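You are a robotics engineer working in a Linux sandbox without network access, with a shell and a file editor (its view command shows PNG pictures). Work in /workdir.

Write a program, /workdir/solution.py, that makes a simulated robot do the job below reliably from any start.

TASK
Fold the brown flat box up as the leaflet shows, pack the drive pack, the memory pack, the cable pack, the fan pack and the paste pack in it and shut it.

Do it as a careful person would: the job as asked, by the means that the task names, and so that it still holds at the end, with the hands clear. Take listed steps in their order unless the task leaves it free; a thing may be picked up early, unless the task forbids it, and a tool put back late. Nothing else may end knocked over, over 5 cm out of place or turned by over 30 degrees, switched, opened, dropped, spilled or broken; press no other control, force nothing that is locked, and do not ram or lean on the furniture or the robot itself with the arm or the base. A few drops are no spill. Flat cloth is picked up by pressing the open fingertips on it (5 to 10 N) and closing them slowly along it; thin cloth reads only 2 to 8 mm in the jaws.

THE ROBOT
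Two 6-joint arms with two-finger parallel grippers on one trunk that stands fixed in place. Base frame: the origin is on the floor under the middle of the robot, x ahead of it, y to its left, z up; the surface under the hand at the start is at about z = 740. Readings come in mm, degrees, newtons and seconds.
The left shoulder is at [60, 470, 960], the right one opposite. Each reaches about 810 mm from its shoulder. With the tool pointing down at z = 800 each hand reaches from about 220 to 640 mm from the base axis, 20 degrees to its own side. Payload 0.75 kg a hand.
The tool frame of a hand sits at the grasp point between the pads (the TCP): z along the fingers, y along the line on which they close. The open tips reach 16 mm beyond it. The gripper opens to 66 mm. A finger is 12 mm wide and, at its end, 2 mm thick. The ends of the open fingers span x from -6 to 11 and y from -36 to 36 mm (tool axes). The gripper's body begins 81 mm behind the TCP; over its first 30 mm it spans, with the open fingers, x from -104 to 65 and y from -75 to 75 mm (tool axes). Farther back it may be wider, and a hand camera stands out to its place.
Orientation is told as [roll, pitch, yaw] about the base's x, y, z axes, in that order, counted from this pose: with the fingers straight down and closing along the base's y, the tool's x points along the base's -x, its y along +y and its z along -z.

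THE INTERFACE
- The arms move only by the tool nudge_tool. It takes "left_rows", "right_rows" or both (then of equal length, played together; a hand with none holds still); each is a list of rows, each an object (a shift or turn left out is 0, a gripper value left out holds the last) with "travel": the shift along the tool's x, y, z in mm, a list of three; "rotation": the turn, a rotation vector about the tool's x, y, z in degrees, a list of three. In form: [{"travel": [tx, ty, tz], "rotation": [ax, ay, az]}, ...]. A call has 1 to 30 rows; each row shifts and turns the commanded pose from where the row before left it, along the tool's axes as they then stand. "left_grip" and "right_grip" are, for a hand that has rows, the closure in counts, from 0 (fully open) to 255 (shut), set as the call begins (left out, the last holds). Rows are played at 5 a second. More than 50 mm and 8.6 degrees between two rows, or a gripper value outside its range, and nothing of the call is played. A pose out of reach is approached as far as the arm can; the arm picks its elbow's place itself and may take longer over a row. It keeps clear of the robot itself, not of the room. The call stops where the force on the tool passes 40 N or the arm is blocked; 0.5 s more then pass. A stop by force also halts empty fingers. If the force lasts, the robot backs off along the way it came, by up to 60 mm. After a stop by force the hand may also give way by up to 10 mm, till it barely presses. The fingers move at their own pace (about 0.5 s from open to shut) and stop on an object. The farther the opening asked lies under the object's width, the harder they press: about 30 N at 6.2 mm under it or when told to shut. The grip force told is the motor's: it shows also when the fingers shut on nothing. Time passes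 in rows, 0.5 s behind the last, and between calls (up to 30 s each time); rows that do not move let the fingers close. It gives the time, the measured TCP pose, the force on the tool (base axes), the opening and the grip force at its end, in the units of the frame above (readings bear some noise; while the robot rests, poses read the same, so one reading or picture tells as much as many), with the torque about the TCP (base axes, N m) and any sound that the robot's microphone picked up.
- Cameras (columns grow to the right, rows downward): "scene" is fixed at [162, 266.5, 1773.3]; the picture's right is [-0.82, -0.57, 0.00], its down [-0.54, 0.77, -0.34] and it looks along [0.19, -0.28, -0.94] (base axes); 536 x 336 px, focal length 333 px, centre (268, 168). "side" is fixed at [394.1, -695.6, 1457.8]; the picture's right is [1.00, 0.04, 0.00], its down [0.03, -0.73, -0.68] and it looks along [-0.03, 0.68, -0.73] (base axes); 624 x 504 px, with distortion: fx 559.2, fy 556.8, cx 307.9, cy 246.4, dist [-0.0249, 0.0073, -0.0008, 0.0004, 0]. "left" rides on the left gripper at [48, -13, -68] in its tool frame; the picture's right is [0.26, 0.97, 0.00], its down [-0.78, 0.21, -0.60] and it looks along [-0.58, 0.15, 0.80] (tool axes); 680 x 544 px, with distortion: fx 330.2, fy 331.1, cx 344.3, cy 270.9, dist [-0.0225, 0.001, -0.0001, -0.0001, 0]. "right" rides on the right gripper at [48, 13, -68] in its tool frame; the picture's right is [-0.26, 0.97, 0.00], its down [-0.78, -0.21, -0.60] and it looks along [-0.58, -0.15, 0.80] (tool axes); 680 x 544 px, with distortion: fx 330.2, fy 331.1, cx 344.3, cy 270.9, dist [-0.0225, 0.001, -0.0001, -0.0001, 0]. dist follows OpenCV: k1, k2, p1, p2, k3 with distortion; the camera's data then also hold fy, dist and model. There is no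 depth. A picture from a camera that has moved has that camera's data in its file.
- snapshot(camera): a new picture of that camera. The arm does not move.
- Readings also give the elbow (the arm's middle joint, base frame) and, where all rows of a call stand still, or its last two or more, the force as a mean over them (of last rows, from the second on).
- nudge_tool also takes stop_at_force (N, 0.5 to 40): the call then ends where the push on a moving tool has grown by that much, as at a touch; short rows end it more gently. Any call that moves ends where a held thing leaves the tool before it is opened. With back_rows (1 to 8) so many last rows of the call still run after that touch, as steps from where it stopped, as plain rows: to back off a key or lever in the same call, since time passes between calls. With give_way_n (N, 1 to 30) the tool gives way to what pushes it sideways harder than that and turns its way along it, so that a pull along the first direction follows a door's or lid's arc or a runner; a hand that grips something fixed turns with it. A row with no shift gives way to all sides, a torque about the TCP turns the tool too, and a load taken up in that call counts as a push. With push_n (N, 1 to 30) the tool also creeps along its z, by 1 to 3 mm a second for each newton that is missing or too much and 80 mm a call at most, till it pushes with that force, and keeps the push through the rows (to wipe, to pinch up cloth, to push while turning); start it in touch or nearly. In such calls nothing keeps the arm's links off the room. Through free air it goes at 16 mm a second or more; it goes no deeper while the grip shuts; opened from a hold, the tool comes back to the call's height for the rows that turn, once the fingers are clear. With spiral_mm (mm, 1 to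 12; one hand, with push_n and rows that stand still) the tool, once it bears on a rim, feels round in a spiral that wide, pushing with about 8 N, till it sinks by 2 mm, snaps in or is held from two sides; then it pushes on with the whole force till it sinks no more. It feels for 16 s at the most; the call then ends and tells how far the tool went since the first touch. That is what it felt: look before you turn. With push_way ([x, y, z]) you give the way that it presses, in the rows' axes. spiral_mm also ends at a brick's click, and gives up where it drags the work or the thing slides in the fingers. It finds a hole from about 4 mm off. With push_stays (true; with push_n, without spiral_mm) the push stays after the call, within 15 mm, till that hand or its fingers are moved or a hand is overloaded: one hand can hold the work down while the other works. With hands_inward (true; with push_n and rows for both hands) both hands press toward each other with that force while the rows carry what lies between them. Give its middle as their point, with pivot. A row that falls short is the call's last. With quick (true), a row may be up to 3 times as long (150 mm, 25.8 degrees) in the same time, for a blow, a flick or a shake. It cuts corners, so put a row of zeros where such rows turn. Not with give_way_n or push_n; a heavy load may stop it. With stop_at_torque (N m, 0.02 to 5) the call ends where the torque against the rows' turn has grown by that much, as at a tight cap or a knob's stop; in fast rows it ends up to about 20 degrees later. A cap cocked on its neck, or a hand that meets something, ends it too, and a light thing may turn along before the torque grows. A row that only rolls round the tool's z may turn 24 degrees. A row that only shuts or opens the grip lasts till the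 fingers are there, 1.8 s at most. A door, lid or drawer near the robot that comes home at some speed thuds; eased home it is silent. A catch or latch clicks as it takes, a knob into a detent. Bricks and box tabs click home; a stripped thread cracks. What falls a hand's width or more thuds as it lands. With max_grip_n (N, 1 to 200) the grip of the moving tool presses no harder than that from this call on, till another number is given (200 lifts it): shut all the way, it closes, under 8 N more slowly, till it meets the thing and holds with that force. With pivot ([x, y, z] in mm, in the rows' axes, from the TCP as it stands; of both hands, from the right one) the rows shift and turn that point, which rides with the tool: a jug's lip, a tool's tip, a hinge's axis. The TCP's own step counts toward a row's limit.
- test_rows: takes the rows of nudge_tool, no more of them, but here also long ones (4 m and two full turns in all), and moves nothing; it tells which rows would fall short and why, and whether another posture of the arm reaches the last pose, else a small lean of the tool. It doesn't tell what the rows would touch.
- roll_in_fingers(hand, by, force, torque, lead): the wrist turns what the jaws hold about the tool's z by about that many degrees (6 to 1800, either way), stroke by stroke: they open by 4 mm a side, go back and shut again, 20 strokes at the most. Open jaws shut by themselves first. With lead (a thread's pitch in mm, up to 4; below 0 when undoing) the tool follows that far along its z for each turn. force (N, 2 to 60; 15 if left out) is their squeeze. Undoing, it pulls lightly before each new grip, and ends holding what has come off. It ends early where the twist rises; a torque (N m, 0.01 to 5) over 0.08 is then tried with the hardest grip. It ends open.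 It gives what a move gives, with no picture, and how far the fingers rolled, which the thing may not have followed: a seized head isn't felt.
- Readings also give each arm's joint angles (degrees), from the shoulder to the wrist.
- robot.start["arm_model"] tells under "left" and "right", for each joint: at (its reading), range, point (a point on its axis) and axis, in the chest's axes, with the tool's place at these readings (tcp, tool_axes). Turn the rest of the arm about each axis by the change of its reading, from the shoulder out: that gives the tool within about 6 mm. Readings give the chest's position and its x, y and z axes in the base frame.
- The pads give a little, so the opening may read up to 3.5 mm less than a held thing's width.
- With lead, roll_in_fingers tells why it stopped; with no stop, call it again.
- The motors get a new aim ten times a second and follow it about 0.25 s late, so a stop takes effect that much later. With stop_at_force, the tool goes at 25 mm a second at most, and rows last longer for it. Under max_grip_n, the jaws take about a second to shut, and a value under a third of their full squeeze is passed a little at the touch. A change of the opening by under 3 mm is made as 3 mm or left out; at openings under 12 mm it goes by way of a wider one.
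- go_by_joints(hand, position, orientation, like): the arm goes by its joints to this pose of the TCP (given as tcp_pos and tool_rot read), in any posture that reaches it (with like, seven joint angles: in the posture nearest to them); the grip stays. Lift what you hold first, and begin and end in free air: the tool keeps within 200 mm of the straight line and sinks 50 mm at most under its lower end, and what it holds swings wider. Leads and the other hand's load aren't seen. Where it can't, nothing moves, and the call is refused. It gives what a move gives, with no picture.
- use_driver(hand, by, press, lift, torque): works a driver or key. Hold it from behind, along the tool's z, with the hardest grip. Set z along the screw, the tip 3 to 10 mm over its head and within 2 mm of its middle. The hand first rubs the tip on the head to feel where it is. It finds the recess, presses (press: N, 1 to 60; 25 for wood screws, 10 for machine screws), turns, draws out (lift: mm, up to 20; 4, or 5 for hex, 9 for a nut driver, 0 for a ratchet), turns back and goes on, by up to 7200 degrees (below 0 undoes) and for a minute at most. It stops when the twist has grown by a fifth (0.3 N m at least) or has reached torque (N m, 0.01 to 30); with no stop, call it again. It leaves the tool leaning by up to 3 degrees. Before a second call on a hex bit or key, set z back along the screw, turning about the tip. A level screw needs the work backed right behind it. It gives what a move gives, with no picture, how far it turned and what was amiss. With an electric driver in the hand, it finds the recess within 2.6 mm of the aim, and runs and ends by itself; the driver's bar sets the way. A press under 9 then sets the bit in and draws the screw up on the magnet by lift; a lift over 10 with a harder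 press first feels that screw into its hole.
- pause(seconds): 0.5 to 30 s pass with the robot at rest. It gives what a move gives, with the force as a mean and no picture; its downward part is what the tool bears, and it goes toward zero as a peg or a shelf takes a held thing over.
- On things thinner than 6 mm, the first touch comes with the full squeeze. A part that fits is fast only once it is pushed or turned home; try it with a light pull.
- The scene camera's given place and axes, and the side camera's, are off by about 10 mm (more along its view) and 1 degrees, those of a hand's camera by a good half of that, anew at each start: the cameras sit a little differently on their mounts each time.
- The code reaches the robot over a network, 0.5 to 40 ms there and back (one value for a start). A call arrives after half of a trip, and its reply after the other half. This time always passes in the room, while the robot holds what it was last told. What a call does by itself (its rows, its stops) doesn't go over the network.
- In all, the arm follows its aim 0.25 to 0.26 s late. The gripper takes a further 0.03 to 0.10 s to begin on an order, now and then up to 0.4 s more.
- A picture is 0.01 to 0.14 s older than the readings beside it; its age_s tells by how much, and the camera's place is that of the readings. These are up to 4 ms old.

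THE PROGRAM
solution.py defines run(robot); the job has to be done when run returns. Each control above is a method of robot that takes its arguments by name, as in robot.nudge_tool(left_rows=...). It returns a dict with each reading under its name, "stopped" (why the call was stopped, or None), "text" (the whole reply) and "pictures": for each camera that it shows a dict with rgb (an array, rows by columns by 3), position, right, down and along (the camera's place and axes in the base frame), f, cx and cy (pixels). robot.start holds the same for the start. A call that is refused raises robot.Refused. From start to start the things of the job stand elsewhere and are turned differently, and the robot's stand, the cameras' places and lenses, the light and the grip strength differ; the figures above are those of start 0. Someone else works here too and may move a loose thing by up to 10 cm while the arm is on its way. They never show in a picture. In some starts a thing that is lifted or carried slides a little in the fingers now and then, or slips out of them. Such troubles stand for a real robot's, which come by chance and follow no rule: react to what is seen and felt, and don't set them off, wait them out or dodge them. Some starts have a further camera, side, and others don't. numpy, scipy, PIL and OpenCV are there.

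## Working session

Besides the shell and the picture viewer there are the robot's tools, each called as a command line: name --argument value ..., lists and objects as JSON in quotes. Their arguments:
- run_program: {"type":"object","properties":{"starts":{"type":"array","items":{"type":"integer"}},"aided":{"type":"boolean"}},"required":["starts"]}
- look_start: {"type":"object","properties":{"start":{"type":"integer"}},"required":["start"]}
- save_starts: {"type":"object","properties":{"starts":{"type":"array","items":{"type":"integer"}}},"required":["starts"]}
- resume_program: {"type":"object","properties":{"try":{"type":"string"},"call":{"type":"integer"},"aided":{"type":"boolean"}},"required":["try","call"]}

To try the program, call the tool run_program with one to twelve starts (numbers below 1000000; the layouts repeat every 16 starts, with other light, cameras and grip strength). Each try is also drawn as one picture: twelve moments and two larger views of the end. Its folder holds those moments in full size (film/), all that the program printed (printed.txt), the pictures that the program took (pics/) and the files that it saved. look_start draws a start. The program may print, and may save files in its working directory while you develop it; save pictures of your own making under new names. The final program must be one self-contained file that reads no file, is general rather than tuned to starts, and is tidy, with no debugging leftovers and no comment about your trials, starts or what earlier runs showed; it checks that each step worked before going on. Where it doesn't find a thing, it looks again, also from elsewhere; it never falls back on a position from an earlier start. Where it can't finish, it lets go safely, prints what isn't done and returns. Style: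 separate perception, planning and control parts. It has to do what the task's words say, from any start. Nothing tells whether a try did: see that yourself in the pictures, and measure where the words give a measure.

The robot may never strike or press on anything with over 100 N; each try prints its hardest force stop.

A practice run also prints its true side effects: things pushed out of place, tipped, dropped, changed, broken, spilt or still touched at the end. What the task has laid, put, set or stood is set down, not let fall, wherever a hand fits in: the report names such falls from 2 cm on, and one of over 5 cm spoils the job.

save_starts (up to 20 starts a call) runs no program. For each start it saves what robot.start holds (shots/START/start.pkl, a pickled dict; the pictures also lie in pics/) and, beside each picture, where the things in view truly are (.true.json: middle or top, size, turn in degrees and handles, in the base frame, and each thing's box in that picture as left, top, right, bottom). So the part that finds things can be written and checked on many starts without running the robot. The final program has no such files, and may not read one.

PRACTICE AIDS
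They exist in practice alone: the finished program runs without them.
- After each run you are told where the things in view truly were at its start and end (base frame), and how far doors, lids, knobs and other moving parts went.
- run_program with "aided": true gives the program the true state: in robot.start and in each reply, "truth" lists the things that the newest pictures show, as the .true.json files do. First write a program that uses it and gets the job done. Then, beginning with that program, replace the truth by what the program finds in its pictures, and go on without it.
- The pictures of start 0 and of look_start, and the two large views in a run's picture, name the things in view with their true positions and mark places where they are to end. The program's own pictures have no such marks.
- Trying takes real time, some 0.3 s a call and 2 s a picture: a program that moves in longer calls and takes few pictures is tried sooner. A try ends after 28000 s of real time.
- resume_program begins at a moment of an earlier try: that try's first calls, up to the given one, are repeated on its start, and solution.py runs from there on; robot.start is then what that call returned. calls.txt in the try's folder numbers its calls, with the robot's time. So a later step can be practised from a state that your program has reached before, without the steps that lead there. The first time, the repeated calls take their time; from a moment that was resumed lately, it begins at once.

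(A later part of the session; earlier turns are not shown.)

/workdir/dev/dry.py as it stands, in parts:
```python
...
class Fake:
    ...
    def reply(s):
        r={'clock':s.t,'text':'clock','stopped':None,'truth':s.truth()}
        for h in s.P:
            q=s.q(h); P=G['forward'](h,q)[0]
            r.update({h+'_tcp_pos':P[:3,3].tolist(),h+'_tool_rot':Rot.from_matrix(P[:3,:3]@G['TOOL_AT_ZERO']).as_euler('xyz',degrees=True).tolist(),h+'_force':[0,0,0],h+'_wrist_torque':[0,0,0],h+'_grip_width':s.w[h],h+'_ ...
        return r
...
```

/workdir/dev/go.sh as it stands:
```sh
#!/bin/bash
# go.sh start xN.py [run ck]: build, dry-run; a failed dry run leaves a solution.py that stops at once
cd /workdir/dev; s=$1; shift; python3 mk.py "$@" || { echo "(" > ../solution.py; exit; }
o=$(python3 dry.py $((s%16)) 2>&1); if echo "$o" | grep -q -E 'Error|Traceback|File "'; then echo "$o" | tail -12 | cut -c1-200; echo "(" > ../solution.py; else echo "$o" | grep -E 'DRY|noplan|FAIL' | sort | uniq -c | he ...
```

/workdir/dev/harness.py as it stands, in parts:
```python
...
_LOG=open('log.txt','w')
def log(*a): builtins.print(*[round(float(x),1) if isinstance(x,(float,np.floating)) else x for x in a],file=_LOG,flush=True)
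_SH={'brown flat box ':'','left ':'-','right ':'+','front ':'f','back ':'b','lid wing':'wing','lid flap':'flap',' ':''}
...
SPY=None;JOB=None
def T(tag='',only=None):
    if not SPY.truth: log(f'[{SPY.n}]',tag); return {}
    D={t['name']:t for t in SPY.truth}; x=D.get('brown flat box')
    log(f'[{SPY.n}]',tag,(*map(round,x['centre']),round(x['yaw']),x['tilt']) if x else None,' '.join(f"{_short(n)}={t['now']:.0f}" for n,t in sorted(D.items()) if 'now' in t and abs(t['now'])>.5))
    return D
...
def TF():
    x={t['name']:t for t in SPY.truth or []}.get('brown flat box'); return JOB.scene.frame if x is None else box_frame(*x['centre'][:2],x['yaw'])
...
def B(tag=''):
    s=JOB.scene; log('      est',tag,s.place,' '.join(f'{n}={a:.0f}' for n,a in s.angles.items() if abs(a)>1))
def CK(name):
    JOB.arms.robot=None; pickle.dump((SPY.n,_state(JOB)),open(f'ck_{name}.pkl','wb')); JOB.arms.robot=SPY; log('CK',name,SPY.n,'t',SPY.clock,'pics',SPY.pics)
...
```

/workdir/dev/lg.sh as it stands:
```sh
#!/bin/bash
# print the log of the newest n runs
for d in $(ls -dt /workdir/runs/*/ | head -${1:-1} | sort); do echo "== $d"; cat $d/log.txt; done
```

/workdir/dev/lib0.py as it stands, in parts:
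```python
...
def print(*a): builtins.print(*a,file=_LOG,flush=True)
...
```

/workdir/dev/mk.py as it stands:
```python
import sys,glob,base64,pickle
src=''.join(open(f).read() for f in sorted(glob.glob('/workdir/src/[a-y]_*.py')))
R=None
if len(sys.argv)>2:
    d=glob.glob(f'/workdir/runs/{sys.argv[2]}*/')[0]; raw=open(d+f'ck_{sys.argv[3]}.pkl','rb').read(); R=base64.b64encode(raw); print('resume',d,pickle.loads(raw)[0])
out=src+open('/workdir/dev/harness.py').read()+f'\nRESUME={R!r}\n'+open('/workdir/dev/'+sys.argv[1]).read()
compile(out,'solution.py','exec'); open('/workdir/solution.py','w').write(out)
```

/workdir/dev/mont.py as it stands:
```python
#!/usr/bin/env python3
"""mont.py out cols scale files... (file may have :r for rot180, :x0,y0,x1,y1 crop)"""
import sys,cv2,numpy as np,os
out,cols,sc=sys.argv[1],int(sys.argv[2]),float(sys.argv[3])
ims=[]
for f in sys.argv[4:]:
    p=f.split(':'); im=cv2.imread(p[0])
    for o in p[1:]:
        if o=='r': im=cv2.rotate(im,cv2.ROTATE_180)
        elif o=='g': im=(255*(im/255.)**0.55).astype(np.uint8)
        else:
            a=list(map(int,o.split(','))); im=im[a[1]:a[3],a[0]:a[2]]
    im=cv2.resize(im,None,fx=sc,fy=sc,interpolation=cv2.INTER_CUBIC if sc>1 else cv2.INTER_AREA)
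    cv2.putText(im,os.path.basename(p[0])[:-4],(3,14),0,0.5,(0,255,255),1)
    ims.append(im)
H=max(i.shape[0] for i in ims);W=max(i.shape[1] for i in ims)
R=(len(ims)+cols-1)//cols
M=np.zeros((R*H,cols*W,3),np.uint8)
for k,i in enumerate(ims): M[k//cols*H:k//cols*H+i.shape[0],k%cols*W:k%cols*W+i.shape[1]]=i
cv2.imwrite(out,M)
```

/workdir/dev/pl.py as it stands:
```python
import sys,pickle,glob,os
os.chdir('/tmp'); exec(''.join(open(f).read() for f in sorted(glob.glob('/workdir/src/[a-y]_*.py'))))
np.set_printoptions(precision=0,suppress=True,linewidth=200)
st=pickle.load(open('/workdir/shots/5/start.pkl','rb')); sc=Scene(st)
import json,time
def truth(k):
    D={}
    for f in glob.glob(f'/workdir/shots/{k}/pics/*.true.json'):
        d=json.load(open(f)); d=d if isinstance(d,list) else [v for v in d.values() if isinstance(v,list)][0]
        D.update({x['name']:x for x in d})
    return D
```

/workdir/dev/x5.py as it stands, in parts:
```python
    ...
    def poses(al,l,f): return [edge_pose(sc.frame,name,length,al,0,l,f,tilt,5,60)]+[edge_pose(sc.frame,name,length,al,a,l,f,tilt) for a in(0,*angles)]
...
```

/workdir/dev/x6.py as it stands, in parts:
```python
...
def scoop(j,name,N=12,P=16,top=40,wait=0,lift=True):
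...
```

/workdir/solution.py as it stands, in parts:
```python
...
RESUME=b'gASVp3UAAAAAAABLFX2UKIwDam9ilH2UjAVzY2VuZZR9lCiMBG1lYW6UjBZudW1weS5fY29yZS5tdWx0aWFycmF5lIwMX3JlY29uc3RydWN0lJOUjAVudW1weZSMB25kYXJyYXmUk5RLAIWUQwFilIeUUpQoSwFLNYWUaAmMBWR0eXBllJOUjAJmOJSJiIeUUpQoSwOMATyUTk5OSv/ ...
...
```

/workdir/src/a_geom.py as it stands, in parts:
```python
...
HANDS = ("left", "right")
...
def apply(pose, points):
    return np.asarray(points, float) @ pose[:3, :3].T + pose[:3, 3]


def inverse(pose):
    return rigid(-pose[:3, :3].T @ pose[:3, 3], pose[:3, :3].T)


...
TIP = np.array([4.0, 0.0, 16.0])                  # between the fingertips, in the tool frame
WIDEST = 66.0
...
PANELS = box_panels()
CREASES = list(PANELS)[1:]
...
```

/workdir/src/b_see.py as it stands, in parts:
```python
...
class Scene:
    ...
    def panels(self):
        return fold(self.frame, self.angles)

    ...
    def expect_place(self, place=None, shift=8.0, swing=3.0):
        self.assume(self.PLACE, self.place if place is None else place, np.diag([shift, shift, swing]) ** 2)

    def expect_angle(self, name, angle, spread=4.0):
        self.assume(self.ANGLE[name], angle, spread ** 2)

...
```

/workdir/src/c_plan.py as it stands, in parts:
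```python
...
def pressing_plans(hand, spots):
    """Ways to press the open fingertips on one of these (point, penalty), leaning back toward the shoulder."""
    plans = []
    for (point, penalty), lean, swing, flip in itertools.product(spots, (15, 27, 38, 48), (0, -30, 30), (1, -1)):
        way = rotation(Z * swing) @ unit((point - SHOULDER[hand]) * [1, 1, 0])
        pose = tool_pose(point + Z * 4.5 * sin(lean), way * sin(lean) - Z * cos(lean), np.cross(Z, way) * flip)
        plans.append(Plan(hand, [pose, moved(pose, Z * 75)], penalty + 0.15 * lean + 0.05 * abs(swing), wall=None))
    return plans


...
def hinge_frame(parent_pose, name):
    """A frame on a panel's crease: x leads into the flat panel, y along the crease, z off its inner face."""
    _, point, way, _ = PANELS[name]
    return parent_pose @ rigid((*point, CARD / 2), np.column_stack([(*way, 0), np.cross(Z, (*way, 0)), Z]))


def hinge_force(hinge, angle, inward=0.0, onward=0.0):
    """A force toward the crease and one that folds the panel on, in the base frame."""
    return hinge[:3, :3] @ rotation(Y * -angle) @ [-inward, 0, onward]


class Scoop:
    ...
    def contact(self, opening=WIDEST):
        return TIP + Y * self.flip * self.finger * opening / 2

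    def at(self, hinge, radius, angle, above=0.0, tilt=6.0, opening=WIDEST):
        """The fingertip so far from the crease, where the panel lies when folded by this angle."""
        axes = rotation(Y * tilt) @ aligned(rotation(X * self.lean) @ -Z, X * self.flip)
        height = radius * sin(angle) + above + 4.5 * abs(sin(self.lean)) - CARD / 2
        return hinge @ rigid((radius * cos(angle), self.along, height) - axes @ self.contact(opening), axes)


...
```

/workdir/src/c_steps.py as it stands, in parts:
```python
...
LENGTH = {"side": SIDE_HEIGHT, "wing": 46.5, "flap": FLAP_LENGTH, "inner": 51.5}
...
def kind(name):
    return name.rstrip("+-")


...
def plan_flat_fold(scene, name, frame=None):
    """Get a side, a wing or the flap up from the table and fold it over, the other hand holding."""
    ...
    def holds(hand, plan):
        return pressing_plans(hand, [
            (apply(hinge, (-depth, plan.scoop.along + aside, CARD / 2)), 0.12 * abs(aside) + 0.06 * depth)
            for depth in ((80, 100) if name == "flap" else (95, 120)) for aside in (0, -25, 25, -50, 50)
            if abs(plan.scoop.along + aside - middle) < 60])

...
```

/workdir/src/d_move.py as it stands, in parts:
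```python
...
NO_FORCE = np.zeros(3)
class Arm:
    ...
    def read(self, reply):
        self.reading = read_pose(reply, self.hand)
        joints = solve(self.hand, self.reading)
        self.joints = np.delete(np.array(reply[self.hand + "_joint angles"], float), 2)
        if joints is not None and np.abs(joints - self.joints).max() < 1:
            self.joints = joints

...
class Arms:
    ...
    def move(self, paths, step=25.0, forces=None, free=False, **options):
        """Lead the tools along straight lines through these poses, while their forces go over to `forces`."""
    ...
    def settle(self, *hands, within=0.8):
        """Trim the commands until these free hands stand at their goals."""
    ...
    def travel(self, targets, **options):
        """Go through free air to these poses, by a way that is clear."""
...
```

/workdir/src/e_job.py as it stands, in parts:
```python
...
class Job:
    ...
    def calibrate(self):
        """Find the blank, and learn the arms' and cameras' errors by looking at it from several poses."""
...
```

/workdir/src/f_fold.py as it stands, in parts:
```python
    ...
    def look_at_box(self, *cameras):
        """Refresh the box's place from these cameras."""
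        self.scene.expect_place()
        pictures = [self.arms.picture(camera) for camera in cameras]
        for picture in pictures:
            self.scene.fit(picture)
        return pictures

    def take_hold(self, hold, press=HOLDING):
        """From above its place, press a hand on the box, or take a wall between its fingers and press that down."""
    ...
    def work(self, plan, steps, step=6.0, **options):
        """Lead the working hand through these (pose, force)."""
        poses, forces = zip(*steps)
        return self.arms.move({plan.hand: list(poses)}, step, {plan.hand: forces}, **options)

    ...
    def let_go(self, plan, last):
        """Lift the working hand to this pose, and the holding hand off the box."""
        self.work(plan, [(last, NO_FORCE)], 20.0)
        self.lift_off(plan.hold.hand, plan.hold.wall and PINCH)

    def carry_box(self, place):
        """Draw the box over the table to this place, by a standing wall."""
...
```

```bash
cd /workdir; cat >> dev/harness.py <<'E'
_TN={'left side':'side-','right side':'side+','left front ear':'front ear-','right front ear':'front ear+','left back ear':'back ear-','right back ear':'back ear+','front wall':'front','wall top':'ridge','inner wall':'inner','back wall':'back','lid':'lid','lid flap':'flap','left lid wing':'wing-','right lid wing':'wing+'}
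def true_angles():
    return {_TN[t['name'][15:]]:t['now'] for t in SPY.truth or [] if 'now' in t and t['name'][15:] in _TN}
def sync():
    for n,a in true_angles().items(): JOB.scene.expect_angle(n,a,2)
E
cat > dev/x7.py <<'E'
def todo(j,plan,do,*a):
    if plan(j.scene,*a) is None: log('noplan',a); return
    do(*a); T(str(a)); sync()
def main(j):
    if RESUME is None: j.calibrate(); B(); CK('cal')
    todo(j,plan_flat_fold,j.fold_flat,'side-')
    j.carry_box((392,-50,0)); CK('one')
    todo(j,plan_flat_fold,j.fold_flat,'side+')
    CK('sides')
    for n in('back ear-','back ear+','front ear-','front ear+'): todo(j,plan_ear,j.fold_ear,n)
    CK('ears'); todo(j,plan_front,j.fold_front); CK('rolled'); j.look_at_box(*HANDS); T(); B()
E
dev/go.sh 7 x7.py 021 cal
```

```text
resume /workdir/runs/021_start7/ 21
built
```

resume_program --try "021_start7" --call 21 --aided true

```text
start 7: the program ran to its end; ended at 64 s after 22 calls; force stops 0; side effects: none; picture: runs/028_start7/film.png
truly, at the start (base frame, mm): brown flat box middle [439.0, -99.0, 741.0], turned 3.0 degrees; drive pack middle [583.0, 351.0, 748.0], turned -17.0 degrees; brown flat box inside top [439.0, -97.0, 743.0], turned 3.0 degrees; memory pack middle [423.0, 327.0, 748.0], turned -133.0 degrees; cable pack middle [607.0, -329.0, 749.0], turned -16.0 degrees; fan pack middle [461.0, -379.0, 749.0], turned -83.0 degrees; paste pack middle [405.0, 466.0, 749.0], turned 15.0 degrees; brown flat box lid middle [428.0, 122.0, 741.0], turned to 0.0 degrees (shut 90.0, open 0.0); brown flat box left lid wing middle [311.0, 120.0, 741.0], turned to 0.0 degrees (shut 90.0, open 0.0); brown flat box lid flap middle [423.0, 225.0, 741.0], turned to 0.0 degrees (shut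 90.0, open 0.0); brown flat box back wall middle [434.0, 14.0, 741.0], turned to -0.0 degrees (shut 90.0, open 0.0); brown flat box right lid wing middle [546.0, 131.0, 741.0], turned to 0.0 degrees (shut 90.0, open 0.0); brown flat box left back ear middle [306.0, 7.0, 741.0], turned to 0.0 degrees (shut 90.0, open 0.0); brown flat box front wall middle [445.0, -212.0, 741.0], turned to -0.0 degrees (shut 90.0, open 0.0); brown flat box left front ear middle [317.0, -218.0, 741.0], turned to -0.0 degrees (shut 90.0, open 0.0); brown flat box wall top middle [446.0, -242.0, 741.0], turned to -0.0 degrees (shut 90.0, open 0.0)
truly, at the end (base frame, mm): brown flat box middle [450.0, -96.0, 741.0], turned 4.0 degrees; drive pack middle [583.0, 351.0, 748.0], turned -17.0 degrees; brown flat box inside top [450.0, -95.0, 743.0], turned 4.0 degrees; memory pack middle [423.0, 327.0, 748.0], turned -133.0 degrees; cable pack middle [607.0, -329.0, 749.0], turned -16.0 degrees; fan pack middle [461.0, -379.0, 749.0], turned -83.0 degrees; paste pack middle [405.0, 466.0, 749.0], turned 15.0 degrees; brown flat box back wall middle [441.0, 16.0, 742.0], turned to 0.0 degrees (shut 90.0, open 0.0); brown flat box left side middle [322.0, -106.0, 742.0], turned to 0.0 degrees (shut 90.0, open 0.0); brown flat box left front ear middle [331.0, -218.0, 742.0], turned to 0.0 degrees (shut 90.0, open 0.0); brown flat box left back ear middle [314.0, 6.0, 742.0], turned to 0.0 degrees (shut 90.0, open 0.0); brown flat box right side middle [578.0, -87.0, 742.0], turned to 0.0 degrees (shut 90.0, open 0.0); brown flat box right back ear middle [569.0, 25.0, 742.0], turned to 0.0 degrees (shut 90.0, open 0.0); brown flat box front wall middle [459.0, -209.0, 742.0], turned to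 0.0 degrees (shut 90.0, open 0.0); brown flat box lid middle [433.0, 124.0, 742.0], turned to -0.0 degrees (shut 90.0, open 0.0); brown flat box wall top middle [461.0, -239.0, 742.0], turned to -0.0 degrees (shut 90.0, open 0.0)
truly, parts that move: brown flat box lid turns from 90 (shut) to 0 (open) degrees: 0 at the start, 0 to 0 on the way, -0 at the end; brown flat box left lid wing turns from 90 (shut) to 0 (open) degrees: 0 at the start, 0 to 0 on the way, 0 at the end; brown flat box lid flap turns from 90 (shut) to 0 (open) degrees: 0 at the start, 0 to 0 on the way, 0 at the end; brown flat box back wall turns from 90 (shut) to 0 (open) degrees: -0 at the start, -0 to -0 on the way, 0 at the end; brown flat box right lid wing turns from 90 (shut) to 0 (open) degrees: 0 at the start, 0 to 0 on the way, 0 at the end; brown flat box left back ear turns from 90 (shut) to 0 (open) degrees: 0 at the start, 0 to 0 on the way, 0 at the end; brown flat box front wall turns from 90 (shut) to 0 (open) degrees: -0 at the start, -0 to -0 on the way, 0 at the end; brown flat box left front ear turns from 90 (shut) to 0 (open) degrees: -0 at the start, -0 to -0 on the way, 0 at the end
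```

```bash
cd /workdir; dev/lg.sh | cut -c1-200
```

```text
== /workdir/runs/028_start7/
right room 20.0 pen 3.0 hold None 0.5 20.4
      est held [ 437.4 -106.1    2.3] 
[27] held (439, -99, 741, 3, 0) 
[33] pushed tip(r53,-3° y9) F13,3 w66/0 | (440, -99, 741, 3, 0) 
[35] prised tip(r44,44° y16) F1,-5 w66/0 | (450, -96, 741, 4, 0) 
[39] over tip(r32,135° y16) F7,1 w66/0 | (450, -96, 741, 4, 0) 
[43] ('side-',) (450, -96, 741, 4, 0) 
Traceback (most recent call last):
  File "solution.py", line 1420, in run
    try: main(j)
         ~~~~^^^
  File "solution.py", line 1445, in main
    j.carry_box((392,-50,0)); CK('one')
    ~~~~~~~~~~~^^^^^^^^^^^^^
  File "solution.py", line 1233, in carry_box
    hand, plan.hold.frame = plan.hand, scene.frame
                            ^^^^^^^^^
AttributeError: 'NoneType' object has no attribute 'hand'
```

```bash
cd /workdir; ls runs/028*/film; cut -c1-110 runs/028*/calls.txt | sed -n 22,45p; python3 dev/mont.py v/a.png 3 0.8 $(ls runs/028*/film/*.png | sed -n 5,10p)
```

```text
00_25s.png
01_32s.png
02_32s.png
03_38s.png
04_44s.png
05_44s.png
06_53s.png
07_53s.png
08_58s.png
09_64s.png
10_64s.png
11_64s.png
22 32.4 s nudge_tool
23 32.4 s snapshot
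24 32.5 s snapshot
25 33.8 s nudge_tool
26 34.7 s nudge_tool
27 34.7 s snapshot
28 35.9 s nudge_tool
29 36.6 s nudge_tool
30 37.3 s nudge_tool
31 38.0 s nudge_tool
32 39.2 s nudge_tool
33 40.7 s nudge_tool
34 43.6 s nudge_tool
35 45.1 s pause
36 47.3 s nudge_tool
37 48.6 s nudge_tool
38 52.9 s nudge_tool
39 58.4 s pause
40 60.4 s nudge_tool
41 61.5 s nudge_tool
42 62.4 s nudge_tool
43 63.5 s nudge_tool
```

View /workdir/v/a.png

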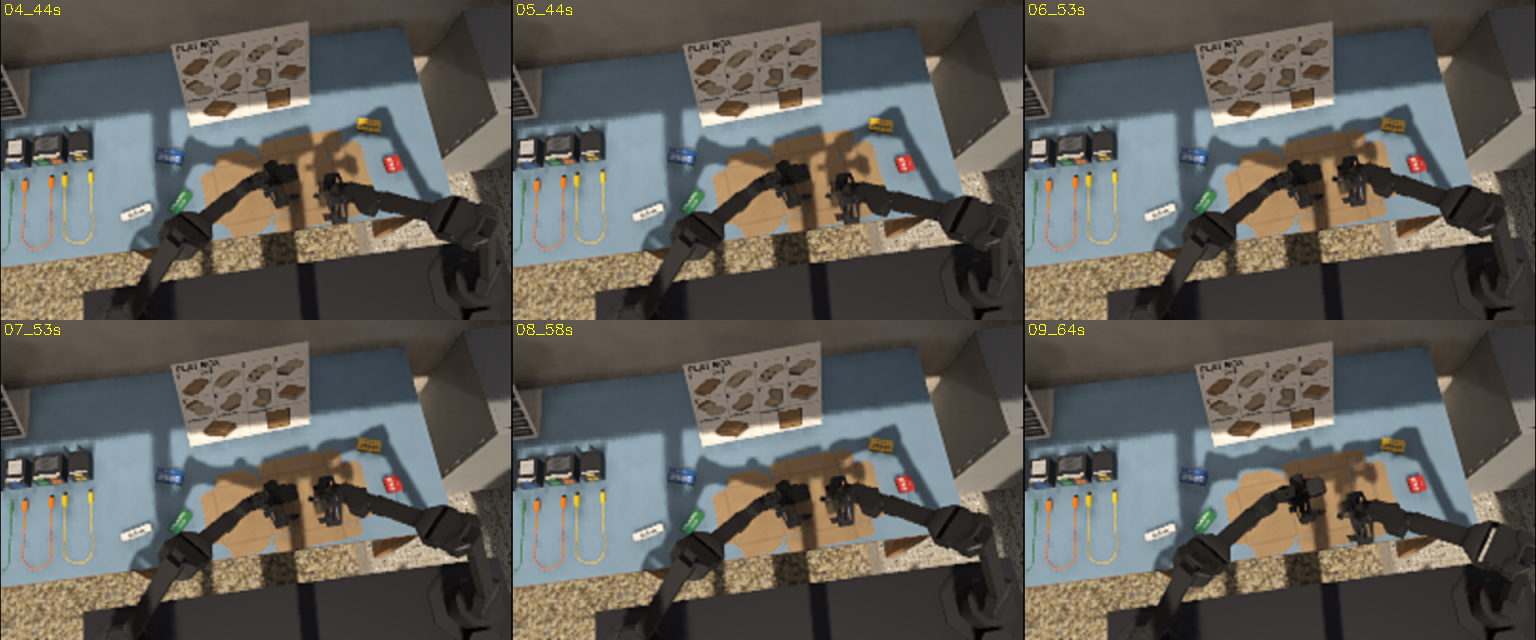

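```bash
cd /workdir; python3 - <<'E'
p='/workdir/src/c_plan.py'; s=open(p).read()
s=s.replace("itertools.product(spots, (15, 27, 38, 48), (0, -30, 30), (1, -1))","itertools.product(spots, (8, 20), (0, -35, 35, -70, 70), (1, -1))")
open(p,'w').write(s)
p='/workdir/src/c_steps.py'; s=open(p).read()
s=s.replace("for aside in (0, -25, 25, -50, 50)","for aside in (0, -30, 30, -60, 60, -90, 90)").replace("- middle) < 60])","- middle) < 66])")
open(p,'w').write(s)
E
cat > dev/f3.py <<'E'
exec(open('/workdir/dev/pl.py').read())
from multiprocessing import Pool
def one(a):
    n,place=a; sc.mean[33:]=0; sc.expect_place(place)
    if kind(n)!='side':
        for k in CREASES[:3]+['side+','side-','front ear+','front ear-','back ear+','back ear-']: sc.expect_angle(k,90)
    p=plan_flat_fold(sc,n)
    if p is None: return '   .    '
    H=hinge_frame(sc.panels[PANELS[n][0]],n); t=apply(inverse(H)@p.hold.poses[0],TIP)
    return '%s%2d/%2d/%2d'%(p.hand[0],abs(p.scoop.lean),abs(t[1]-p.scoop.along),min(p.room,p.hold.room))
with Pool(2) as P:
  for n,ys in(('side-',(-160,-100,-40,20)),('side+',(-160,-100,-40,20)),('wing-',(-300,-240,-180,-120)),('wing+',(-300,-240,-180,-120)),('flap',(-300,-240,-180,-120))):
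    print(n,ys)
    for x in(350,390,430):
        r=P.map(one,[(n,(x,y,yaw)) for yaw in(-20,0,20) for y in ys]); print(x,' | '.join(' '.join(r[i*4:i*4+4]) for i in range(3)))
E
time python3 dev/f3.py
```

```text
side- (-160, -100, -40, 20)
350    .        .        .        .     |    .        .        .        .     |    .        .        .        .    
390 l30/60/20 l30/60/20 l30/60/20 l30/59/20 |    .        .        .        .     | r30/90/ 7 r20/90/19 r30/59/20 r30/59/20
430    .     l30/60/20 l20/90/20 l20/90/20 |    .     l10/90/17 l10/90/17 l10/90/18 |    .     r20/90/20 r20/90/20 r20/90/20
side+ (-160, -100, -40, 20)
350 r10/90/11 r20/90/20 r30/60/20 r30/60/20 | r10/90/14 r30/60/20 r30/59/20 l30/60/20 | r20/90/13 l30/60/20 l30/60/20 l30/60/20
390 r20/89/ 0 r30/60/20 r30/60/20 r30/59/20 | r10/60/ 2 r30/60/20 r30/60/20 l30/60/19 | r30/90/10 l30/59/20 l20/90/19 l30/60/20
430    .     r10/90/16 r30/60/20 r30/60/20 |    .     r30/90/14 r30/60/ 5    .     |    .     l30/60/ 6 l30/60/20 l20/90/20
wing- (-300, -240, -180, -120)
350 l30/59/20 l30/59/20 l20/90/20 l20/90/20 |    .        .        .        .     |    .        .        .        .    
390 l30/59/16 l30/59/20 l30/60/20 l20/90/10 |    .        .        .        .     |    .        .        .        .    
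430    .     l30/60/20 l20/89/20    .     | l20/90/20 l20/90/19 l20/90/20 r30/90/20 |    .        .        .        .    
wing+ (-300, -240, -180, -120)
350 r10/90/18 r20/90/20 r30/90/12    .     | r20/90/20 r20/90/19 l30/60/20 l30/60/20 | l20/89/ 5 l20/89/14 l20/89/14 l20/89/14
390 r20/90/15 r30/90/12    .        .     | r20/90/20 l30/60/ 8 l20/90/19 l10/90/18 | l30/60/20 l30/60/20 l30/59/20 l30/59/20
430 r30/90/ 4    .        .        .     | r30/90/ 8    .     l30/60/ 7 l20/90/17 | l30/60/20 l10/89/18 l30/59/20 l30/60/20
flap (-300, -240, -180, -120)
350 l20/90/20 l20/90/20 l20/90/20 l10/90/ 9 | l20/90/ 1 l20/90/ 2 l20/90/11 l20/90/ 9 |    .     l30/90/ 0    .        .    
390 l20/90/17 l20/90/20 l20/89/ 8    .     | l30/90/19 l30/89/19 l10/90/ 4 l20/90/12 | l10/90/ 4 l10/90/ 5 l20/90/ 8 l20/90/10
430 l30/89/17 l20/89/15    .        .     | l20/89/20 l30/89/15 l20/90/ 5 l10/89/10 |    .     l20/89/17 l20/90/20 l20/90/20
real	0m55.232s
user	1m40.777s
sys	0m0.178s
```

```bash
cd /workdir; python3 - <<'E'
p='/workdir/src/c_plan.py'; s=open(p).read()
s=s.replace("itertools.product(spots, (8, 20), (0, -35, 35, -70, 70), (1, -1))","itertools.product(spots, (15, 27, 38, 48), (0, -30, 30), (1, -1))")
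open(p,'w').write(s)
p='/workdir/src/c_steps.py'; s=open(p).read()
s=s.replace("for aside in (0, -30, 30, -60, 60, -90, 90)","for aside in (0, -25, 25, -50, 50)").replace("0.12 * abs(aside)","0.2 * abs(aside)")
open(p,'w').write(s)
E
cat > dev/x8.py <<'E'
def trial(j,name,P,push,step,lift=3):
    sc,A=j.scene,j.arms; plan=plan_flat_fold(sc,name)
    if plan is None: return None
    hold=plan.hold; hold.frame=sc.frame
    A.travel({plan.hand:plan.poses[0],hold.hand:hold.poses[1]},openings={h:WIDEST for h in HANDS})
    j.look_at_box(*HANDS); j.take_hold(hold,P); j.look_at_box(plan.hand)
    hinge,length=hinge_frame(sc.panels[PANELS[name][0]],name),LENGTH[kind(name)]
    scoop,arm=plan.scoop,A[plan.hand]; arm.contact=scoop.contact(); F0=TF(); o=[]
    def rec():
        H=TF()@inverse(F0)@hinge; t=apply(inverse(H)@arm.pose,arm.contact); d=hinge[:3,:3].T@(H-hinge)[:3,3]; f=H[:3,:3].T@A.reply[plan.hand+'_force']
        o.append('%.0f°(r%.0f a%.0f y%.0f F%.0f,%.0f,%.0f d%.0f,%.0f)'%(true_angles().get(name,-9),np.hypot(t[0],t[2]),math.degrees(math.atan2(t[2],t[0])),t[1]-scoop.along,*f,*d[:2]))
    A.move({plan.hand:scoop.at(hinge,length+7,0,8)},free=True); A.settle(plan.hand,within=1.5)
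    j.work(plan,[(scoop.at(hinge,length+6,0),-Z*3)],4.0)
    j.work(plan,[(scoop.at(hinge,length-1,0),hinge_force(hinge,0,p)-Z*3) for p in(3,push)],3.0); rec()
    j.work(plan,[(scoop.at(hinge,length-1,a),hinge_force(hinge,a,push,lift)) for a in(14,28,42)],step); rec()
    j.work(plan,[(scoop.at(hinge,length+b,a),NO_FORCE) for b,a in((0,42),(12,30))],8.0)
    H=A.reply[hold.hand+'_force'][2]; j.let_go(plan,plan.poses[0]); rest=true_angles().get(name,-9)
    log(name,plan.hand[0],'lean',scoop.lean,'hl%.0f'%math.degrees(math.acos(-hold.poses[0][2,2])),'H%.0f'%H,'P',P,'N',push,*o,'rest %.0f'%rest)
    sc.expect_angle(name,max(rest,0),2); j.look_at_box(plan.hand); return rest>5
def main(j):
    j.calibrate()
    for n in('side-','side+','wing-','wing+','flap'):
        for v in((28,13,14.),(28,17,14.),(28,10,14.)):
            r=trial(j,n,*v)
            if r is None or r: break
E
sed -i 's/^def main(j):/def main(j):/' dev/x8.py; sed -i "s/^def log(\*a): /def log(*a): /" dev/harness.py; dev/go.sh 7 x8.py
```

```text
built
```

run_program --starts '[7,5,10,0]' --aided true

```text
start 7: the program ran to its end; ended at 256 s after 247 calls; force stops 1, the hardest at 45 N; side effects: none; picture: runs/029_start7/film.png
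truly, at the start (base frame, mm): brown flat box middle [439.0, -99.0, 741.0], turned 3.0 degrees; drive pack middle [583.0, 351.0, 748.0], turned -17.0 degrees; brown flat box inside top [439.0, -97.0, 743.0], turned 3.0 degrees; memory pack middle [423.0, 327.0, 748.0], turned -133.0 degrees; cable pack middle [607.0, -329.0, 749.0], turned -16.0 degrees; fan pack middle [461.0, -379.0, 749.0], turned -83.0 degrees; paste pack middle [405.0, 466.0, 749.0], turned 15.0 degrees; brown flat box lid middle [428.0, 122.0, 741.0], turned to 0.0 degrees (shut 90.0, open 0.0); brown flat box left lid wing middle [311.0, 120.0, 741.0], turned to 0.0 degrees (shut 90.0, open 0.0); brown flat box lid flap middle [423.0, 225.0, 741.0], turned to 0.0 degrees (shut 90.0, open 0.0); brown flat box back wall middle [434.0, 14.0, 741.0], turned to -0.0 degrees (shut 90.0, open 0.0); brown flat box right lid wing middle [546.0, 131.0, 741.0], turned to 0.0 degrees (shut 90.0, open 0.0); brown flat box left back ear middle [306.0, 7.0, 741.0], turned to 0.0 degrees (shut 90.0, open 0.0); brown flat box front wall middle [445.0, -212.0, 741.0], turned to -0.0 degrees (shut 90.0, open 0.0); brown flat box left front ear middle [317.0, -218.0, 741.0], turned to -0.0 degrees (shut 90.0, open 0.0); brown flat box wall top middle [446.0, -242.0, 741.0], turned to -0.0 degrees (shut 90.0, open 0.0)
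truly, at the end (base frame, mm): brown flat box middle [405.0, -144.0, 742.0], turned 3.0 degrees; drive pack middle [583.0, 351.0, 748.0], turned -17.0 degrees; brown flat box inside top [405.0, -143.0, 743.0], turned 3.0 degrees; memory pack middle [423.0, 327.0, 748.0], turned -133.0 degrees; cable pack middle [607.0, -329.0, 749.0], turned -16.0 degrees; fan pack middle [461.0, -379.0, 749.0], turned -83.0 degrees; paste pack middle [405.0, 466.0, 749.0], turned 15.0 degrees; brown flat box lid flap middle [387.0, 180.0, 742.0], turned to -0.0 degrees (shut 90.0, open 0.0); brown flat box lid middle [393.0, 77.0, 742.0], turned to 0.0 degrees (shut 90.0, open 0.0); brown flat box right lid wing middle [510.0, 87.0, 742.0], turned to 0.0 degrees (shut 90.0, open 0.0); brown flat box left lid wing middle [275.0, 73.0, 742.0], turned to 0.2 degrees (shut 90.0, open 0.0); brown flat box back wall middle [399.0, -31.0, 742.0], turned to 0.0 degrees (shut 90.0, open 0.0); brown flat box right back ear middle [527.0, -25.0, 742.0], turned to 0.0 degrees (shut 90.0, open 0.0); brown flat box left back ear middle [272.0, -39.0, 748.0], turned to 0.0 degrees (shut 90.0, open 0.0); brown flat box left side middle [278.0, -152.0, 748.0], turned to 13.9 degrees (shut 90.0, open 0.0); brown flat box right side middle [533.0, -137.0, 742.0], turned to 0.0 degrees (shut 90.0, open 0.0)
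truly, parts that move: brown flat box lid turns from 90 (shut) to 0 (open) degrees: 0 at the start, -0.1 to 0.1 on the way, 0 at the end; brown flat box left lid wing turns from 90 (shut) to 0 (open) degrees: 0 at the start, 0 to 1.4 on the way, 0.2 at the end; brown flat box lid flap turns from 90 (shut) to 0 (open) degrees: 0 at the start, 0 to 0.1 on the way, -0 at the end; brown flat box back wall turns from 90 (shut) to 0 (open) degrees: -0 at the start, -0.1 to 0.1 on the way, 0 at the end; brown flat box right lid wing turns from 90 (shut) to 0 (open) degrees: 0 at the start, 0 to 0.2 on the way, 0 at the end; brown flat box left back ear turns from 90 (shut) to 0 (open) degrees: 0 at the start, 0 to 0.1 on the way, 0 at the end; brown flat box front wall turns from 90 (shut) to 0 (open) degrees: -0 at the start, -0 to 0.1 on the way, 0 at the end; brown flat box left front ear turns from 90 (shut) to 0 (open) degrees: -0 at the start, -0 to -0 on the way, 0 at the end

start 5: the program ran to its end; ended at 277 s after 245 calls; force stops 2, the hardest at 40 N; side effects: none; picture: runs/029_start5/film.png
truly, at the start (base frame, mm): brown flat box middle [406.0, -84.0, 741.0], turned 2.0 degrees; drive pack middle [571.0, 293.0, 748.0], turned -98.0 degrees; brown flat box inside top [406.0, -83.0, 743.0], turned 2.0 degrees; memory pack middle [321.0, 487.0, 748.0], turned -166.0 degrees; cable pack middle [466.0, -355.0, 749.0], turned 71.0 degrees; fan pack middle [361.0, -370.0, 749.0], turned 34.0 degrees; paste pack middle [540.0, 454.0, 749.0], turned -137.0 degrees; brown flat box left side middle [278.0, -89.0, 741.0], turned to 0.0 degrees (shut 90.0, open 0.0); brown flat box back wall middle [402.0, 29.0, 741.0], turned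 to -0.0 degrees (shut 90.0, open 0.0); brown flat box left back ear middle [274.0, 23.0, 741.0], turned to 0.0 degrees (shut 90.0, open 0.0); brown flat box front wall middle [411.0, -198.0, 741.0], turned to -0.0 degrees (shut 90.0, open 0.0); brown flat box left front ear middle [283.0, -202.0, 741.0], turned to -0.0 degrees (shut 90.0, open 0.0); brown flat box wall top middle [412.0, -227.0, 741.0], turned to -0.0 degrees (shut 90.0, open 0.0); brown flat box left lid wing middle [280.0, 136.0, 741.0], turned to 0.0 degrees (shut 90.0, open 0.0); brown flat box lid middle [398.0, 137.0, 741.0], turned to 0.0 degrees (shut 90.0, open 0.0); brown flat box inner wall middle [413.0, -257.0, 741.0], turned to -0.0 degrees (shut 90.0, open 0.0)
truly, at the end (base frame, mm): brown flat box middle [334.0, -144.0, 742.0], turned 12.0 degrees; drive pack middle [571.0, 293.0, 748.0], turned -98.0 degrees; brown flat box inside top [333.0, -142.0, 743.0], turned 12.0 degrees; memory pack middle [321.0, 487.0, 748.0], turned -166.0 degrees; cable pack middle [466.0, -359.0, 749.0], turned 74.0 degrees; fan pack middle [361.0, -374.0, 749.0], turned 32.0 degrees; paste pack middle [540.0, 454.0, 749.0], turned -137.0 degrees; brown flat box lid flap middle [268.0, 174.0, 742.0], turned to -0.0 degrees (shut 90.0, open 0.0); brown flat box lid middle [289.0, 73.0, 742.0], turned to 0.0 degrees (shut 90.0, open 0.0); brown flat box right lid wing middle [403.0, 100.0, 742.0], turned to -0.0 degrees (shut 90.0, open 0.0); brown flat box back wall middle [311.0, -33.0, 742.0], turned to 0.0 degrees (shut 90.0, open 0.0); brown flat box left lid wing middle [173.0, 52.0, 742.0], turned to 0.1 degrees (shut 90.0, open 0.0); brown flat box left back ear middle [186.0, -60.0, 747.0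], turned to -0.0 degrees (shut 90.0, open 0.0); brown flat box right back ear middle [436.0, -8.0, 742.0], turned to 0.0 degrees (shut 90.0, open 0.0); brown flat box left side middle [209.0, -170.0, 747.0], turned to 11.1 degrees (shut 90.0, open 0.0); brown flat box right side middle [459.0, -118.0, 742.0], turned to 0.2 degrees (shut 90.0, open 0.0)
truly, parts that move: brown flat box left side turns from 90 (shut) to 0 (open) degrees: 0 at the start, 0 to 33.8 on the way, 11.1 at the end; brown flat box back wall turns from 90 (shut) to 0 (open) degrees: -0 at the start, -0.1 to -0 on the way, 0 at the end; brown flat box left back ear turns from 90 (shut) to 0 (open) degrees: 0 at the start, 0 to 0 on the way, -0 at the end; brown flat box front wall turns from 90 (shut) to 0 (open) degrees: -0 at the start, -0 to 0.1 on the way, 0 at the end; brown flat box left front ear turns from 90 (shut) to 0 (open) degrees: -0 at the start, -0.1 to -0 on the way, -0.1 at the end; brown flat box wall top turns from 90 (shut) to 0 (open) degrees: -0 at the start, -0 to -0 on the way, -0 at the end; brown flat box left lid wing turns from 90 (shut) to 0 (open) degrees: 0 at the start, 0 to 0.1 on the way, 0.1 at the end; brown flat box lid turns from 90 (shut) to 0 (open) degrees: 0 at the start, 0 to 0.1 on the way, 0 at the end

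start 10: the program ran to its end; ended at 137 s after 129 calls; force stops 1, the hardest at 40 N; side effects: none; picture: runs/029_start10/film.png
truly, at the start (base frame, mm): brown flat box middle [450.0, -73.0, 741.0], turned -13.0 degrees; drive pack middle [549.0, 376.0, 748.0], turned -85.0 degrees; brown flat box inside top [450.0, -71.0, 743.0], turned -13.0 degrees; memory pack middle [345.0, 483.0, 748.0], turned 148.0 degrees; cable pack middle [417.0, -312.0, 749.0], turned -65.0 degrees; fan pack middle [313.0, -335.0, 749.0], turned 57.0 degrees; paste pack middle [476.0, 483.0, 749.0], turned -65.0 degrees; brown flat box left front ear middle [300.0, -154.0, 741.0], turned to -0.0 degrees (shut 90.0, open 0.0); brown flat box left side middle [325.0, -44.0, 741.0], turned to 0.0 degrees (shut 90.0, open 0.0); brown flat box left lid wing middle [384.0, 172.0, 741.0], turned to 0.0 degrees (shut 90.0, open 0.0); brown flat box left back ear middle [350.0, 65.0, 741.0], turned to 0.0 degrees (shut 90.0, open 0.0); brown flat box front wall middle [425.0, -183.0, 741.0], turned to -0.0 degrees (shut 90.0, open 0.0); brown flat box wall top middle [418.0, -212.0, 741.0], turned to -0.0 degrees (shut 90.0, open 0.0); brown flat box lid middle [498.0, 143.0, 741.0], turned to 0.0 degrees (shut 90.0, open 0.0); brown flat box inner wall middle [412.0, -241.0, 741.0], turned to -0.0 degrees (shut 90.0, open 0.0); brown flat box back wall middle [475.0, 38.0, 741.0], turned to -0.0 degrees (shut 90.0, open 0.0)
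truly, at the end (base frame, mm): brown flat box middle [470.0, -79.0, 742.0], turned -15.0 degrees; drive pack middle [549.0, 376.0, 748.0], turned -85.0 degrees; brown flat box inside top [471.0, -78.0, 743.0], turned -15.0 degrees; memory pack middle [345.0, 483.0, 748.0], turned 148.0 degrees; cable pack middle [417.0, -312.0, 749.0], turned -65.0 degrees; fan pack middle [313.0, -335.0, 749.0], turned 57.0 degrees; paste pack middle [476.0, 483.0, 749.0], turned -65.0 degrees; brown flat box right front ear middle [564.0, -222.0, 742.0], turned to 0.0 degrees (shut 90.0, open 0.0); brown flat box right side middle [594.0, -113.0, 742.0], turned to 0.0 degrees (shut 90.0, open 0.0); brown flat box left side middle [347.0, -46.0, 742.0], turned to 0.1 degrees (shut 90.0, open 0.0); brown flat box front wall middle [441.0, -189.0, 742.0], turned to 0.1 degrees (shut 90.0, open 0.0); brown flat box back wall middle [500.0, 30.0, 742.0], turned to 0.0 degrees (shut 90.0, open 0.0); brown flat box wall top middle [433.0, -218.0, 742.0], turned to -0.0 degrees (shut 90.0, open 0.0); brown flat box left front ear middle [317.0, -154.0, 742.0], turned to 0.1 degrees (shut 90.0, open 0.0); brown flat box left back ear middle [376.0, 63.0, 742.0], turned to 0.0 degrees (shut 90.0, open 0.0); brown flat box inner wall middle [425.0, -246.0, 742.0], turned to -0.0 degrees (shut 90.0, open 0.0)
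truly, parts that move: brown flat box left front ear turns from 90 (shut) to 0 (open) degrees: -0 at the start, -0 to 0.1 on the way, 0.1 at the end; brown flat box left side turns from 90 (shut) to 0 (open) degrees: 0 at the start, 0 to 0.1 on the way, 0.1 at the end; brown flat box left lid wing turns from 90 (shut) to 0 (open) degrees: 0 at the start, 0 to 0 on the way, 0 at the end; brown flat box left back ear turns from 90 (shut) to 0 (open) degrees: 0 at the start, 0 to 0.1 on the way, 0 at the end; brown flat box front wall turns from 90 (shut) to 0 (open) degrees: -0 at the start, -0 to 0.1 on the way, 0.1 at the end; brown flat box wall top turns from 90 (shut) to 0 (open) degrees: -0 at the start, -0 to -0 on the way, -0 at the end; brown flat box lid turns from 90 (shut) to 0 (open) degrees: 0 at the start, 0 to 0 on the way, 0 at the end; brown flat box inner wall turns from 90 (shut) to 0 (open) degrees: -0 at the start, -0 to -0 on the way, -0 at the end

start 0: the program ran to its end; ended at 243 s after 239 calls; force stops 1, the hardest at 40 N; side effects: none; picture: runs/029_start0/film.png
truly, at the start (base frame, mm): brown flat box middle [399.0, -46.0, 741.0], turned 10.0 degrees; drive pack middle [545.0, 363.0, 748.0], turned 126.0 degrees; brown flat box inside top [399.0, -44.0, 743.0], turned 10.0 degrees; memory pack middle [636.0, 197.0, 748.0], turned 166.0 degrees; cable pack middle [371.0, -332.0, 749.0], turned -174.0 degrees; fan pack middle [598.0, -342.0, 749.0], turned 22.0 degrees; paste pack middle [362.0, 427.0, 749.0], turned -118.0 degrees; brown flat box lid middle [362.0, 172.0, 741.0], turned to 0.0 degrees (shut 90.0, open 0.0); brown flat box back wall middle [380.0, 66.0, 741.0], turned to -0.0 degrees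 (shut 90.0, open 0.0); brown flat box left lid wing middle [245.0, 156.0, 741.0], turned to 0.0 degrees (shut 90.0, open 0.0); brown flat box left back ear middle [254.0, 44.0, 741.0], turned to 0.0 degrees (shut 90.0, open 0.0); brown flat box lid flap middle [344.0, 274.0, 741.0], turned to 0.0 degrees (shut 90.0, open 0.0); brown flat box right lid wing middle [477.0, 195.0, 741.0], turned to 0.0 degrees (shut 90.0, open 0.0); brown flat box left side middle [273.0, -67.0, 741.0], turned to 0.0 degrees (shut 90.0, open 0.0); brown flat box right back ear middle [506.0, 87.0, 741.0], turned to 0.0 degrees (shut 90.0, open 0.0); brown flat box left front ear middle [292.0, -178.0, 741.0], turned to -0.0 degrees (shut 90.0, open 0.0)
truly, at the end (base frame, mm): brown flat box middle [444.0, -24.0, 742.0], turned 22.0 degrees; drive pack middle [545.0, 363.0, 748.0], turned 126.0 degrees; brown flat box inside top [443.0, -23.0, 743.0], turned 22.0 degrees; memory pack middle [636.0, 197.0, 748.0], turned 166.0 degrees; cable pack middle [371.0, -332.0, 749.0], turned -174.0 degrees; fan pack middle [598.0, -342.0, 749.0], turned 22.0 degrees; paste pack middle [362.0, 427.0, 749.0], turned -118.0 degrees; brown flat box lid middle [363.0, 181.0, 741.0], turned to 0.0 degrees (shut 90.0, open 0.0); brown flat box left lid wing middle [252.0, 141.0, 742.0], turned to 0.2 degrees (shut 90.0, open 0.0); brown flat box lid flap middle [324.0, 278.0, 742.0], turned to 0.0 degrees (shut 90.0, open 0.0); brown flat box back wall middle [402.0, 81.0, 742.0], turned to -0.0 degrees (shut 90.0, open 0.0); brown flat box left back ear middle [284.0, 33.0, 742.0], turned to 0.1 degrees (shut 90.0, open 0.0); brown flat box right lid wing middle [471.0, 228.0, 742.0], turned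 to 0.1 degrees (shut 90.0, open 0.0); brown flat box right back ear middle [522.0, 127.0, 742.0], turned to 0.1 degrees (shut 90.0, open 0.0); brown flat box left side middle [325.0, -71.0, 742.0], turned to 0.7 degrees (shut 90.0, open 0.0); brown flat box right side middle [563.0, 23.0, 742.0], turned to 0.1 degrees (shut 90.0, open 0.0)
truly, parts that move: brown flat box lid turns from 90 (shut) to 0 (open) degrees: 0 at the start, 0 to 0 on the way, 0 at the end; brown flat box back wall turns from 90 (shut) to 0 (open) degrees: -0 at the start, -0 to -0 on the way, -0 at the end; brown flat box left lid wing turns from 90 (shut) to 0 (open) degrees: 0 at the start, 0 to 0.2 on the way, 0.2 at the end; brown flat box left back ear turns from 90 (shut) to 0 (open) degrees: 0 at the start, 0 to 0.1 on the way, 0.1 at the end; brown flat box lid flap turns from 90 (shut) to 0 (open) degrees: 0 at the start, 0 to 0 on the way, 0 at the end; brown flat box right lid wing turns from 90 (shut) to 0 (open) degrees: 0 at the start, 0 to 0.1 on the way, 0.1 at the end; brown flat box left side turns from 90 (shut) to 0 (open) degrees: 0 at the start, 0 to 0.9 on the way, 0.7 at the end; brown flat box right back ear turns from 90 (shut) to 0 (open) degrees: 0 at the start, 0 to 0.1 on the way, 0.1 at the end
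```

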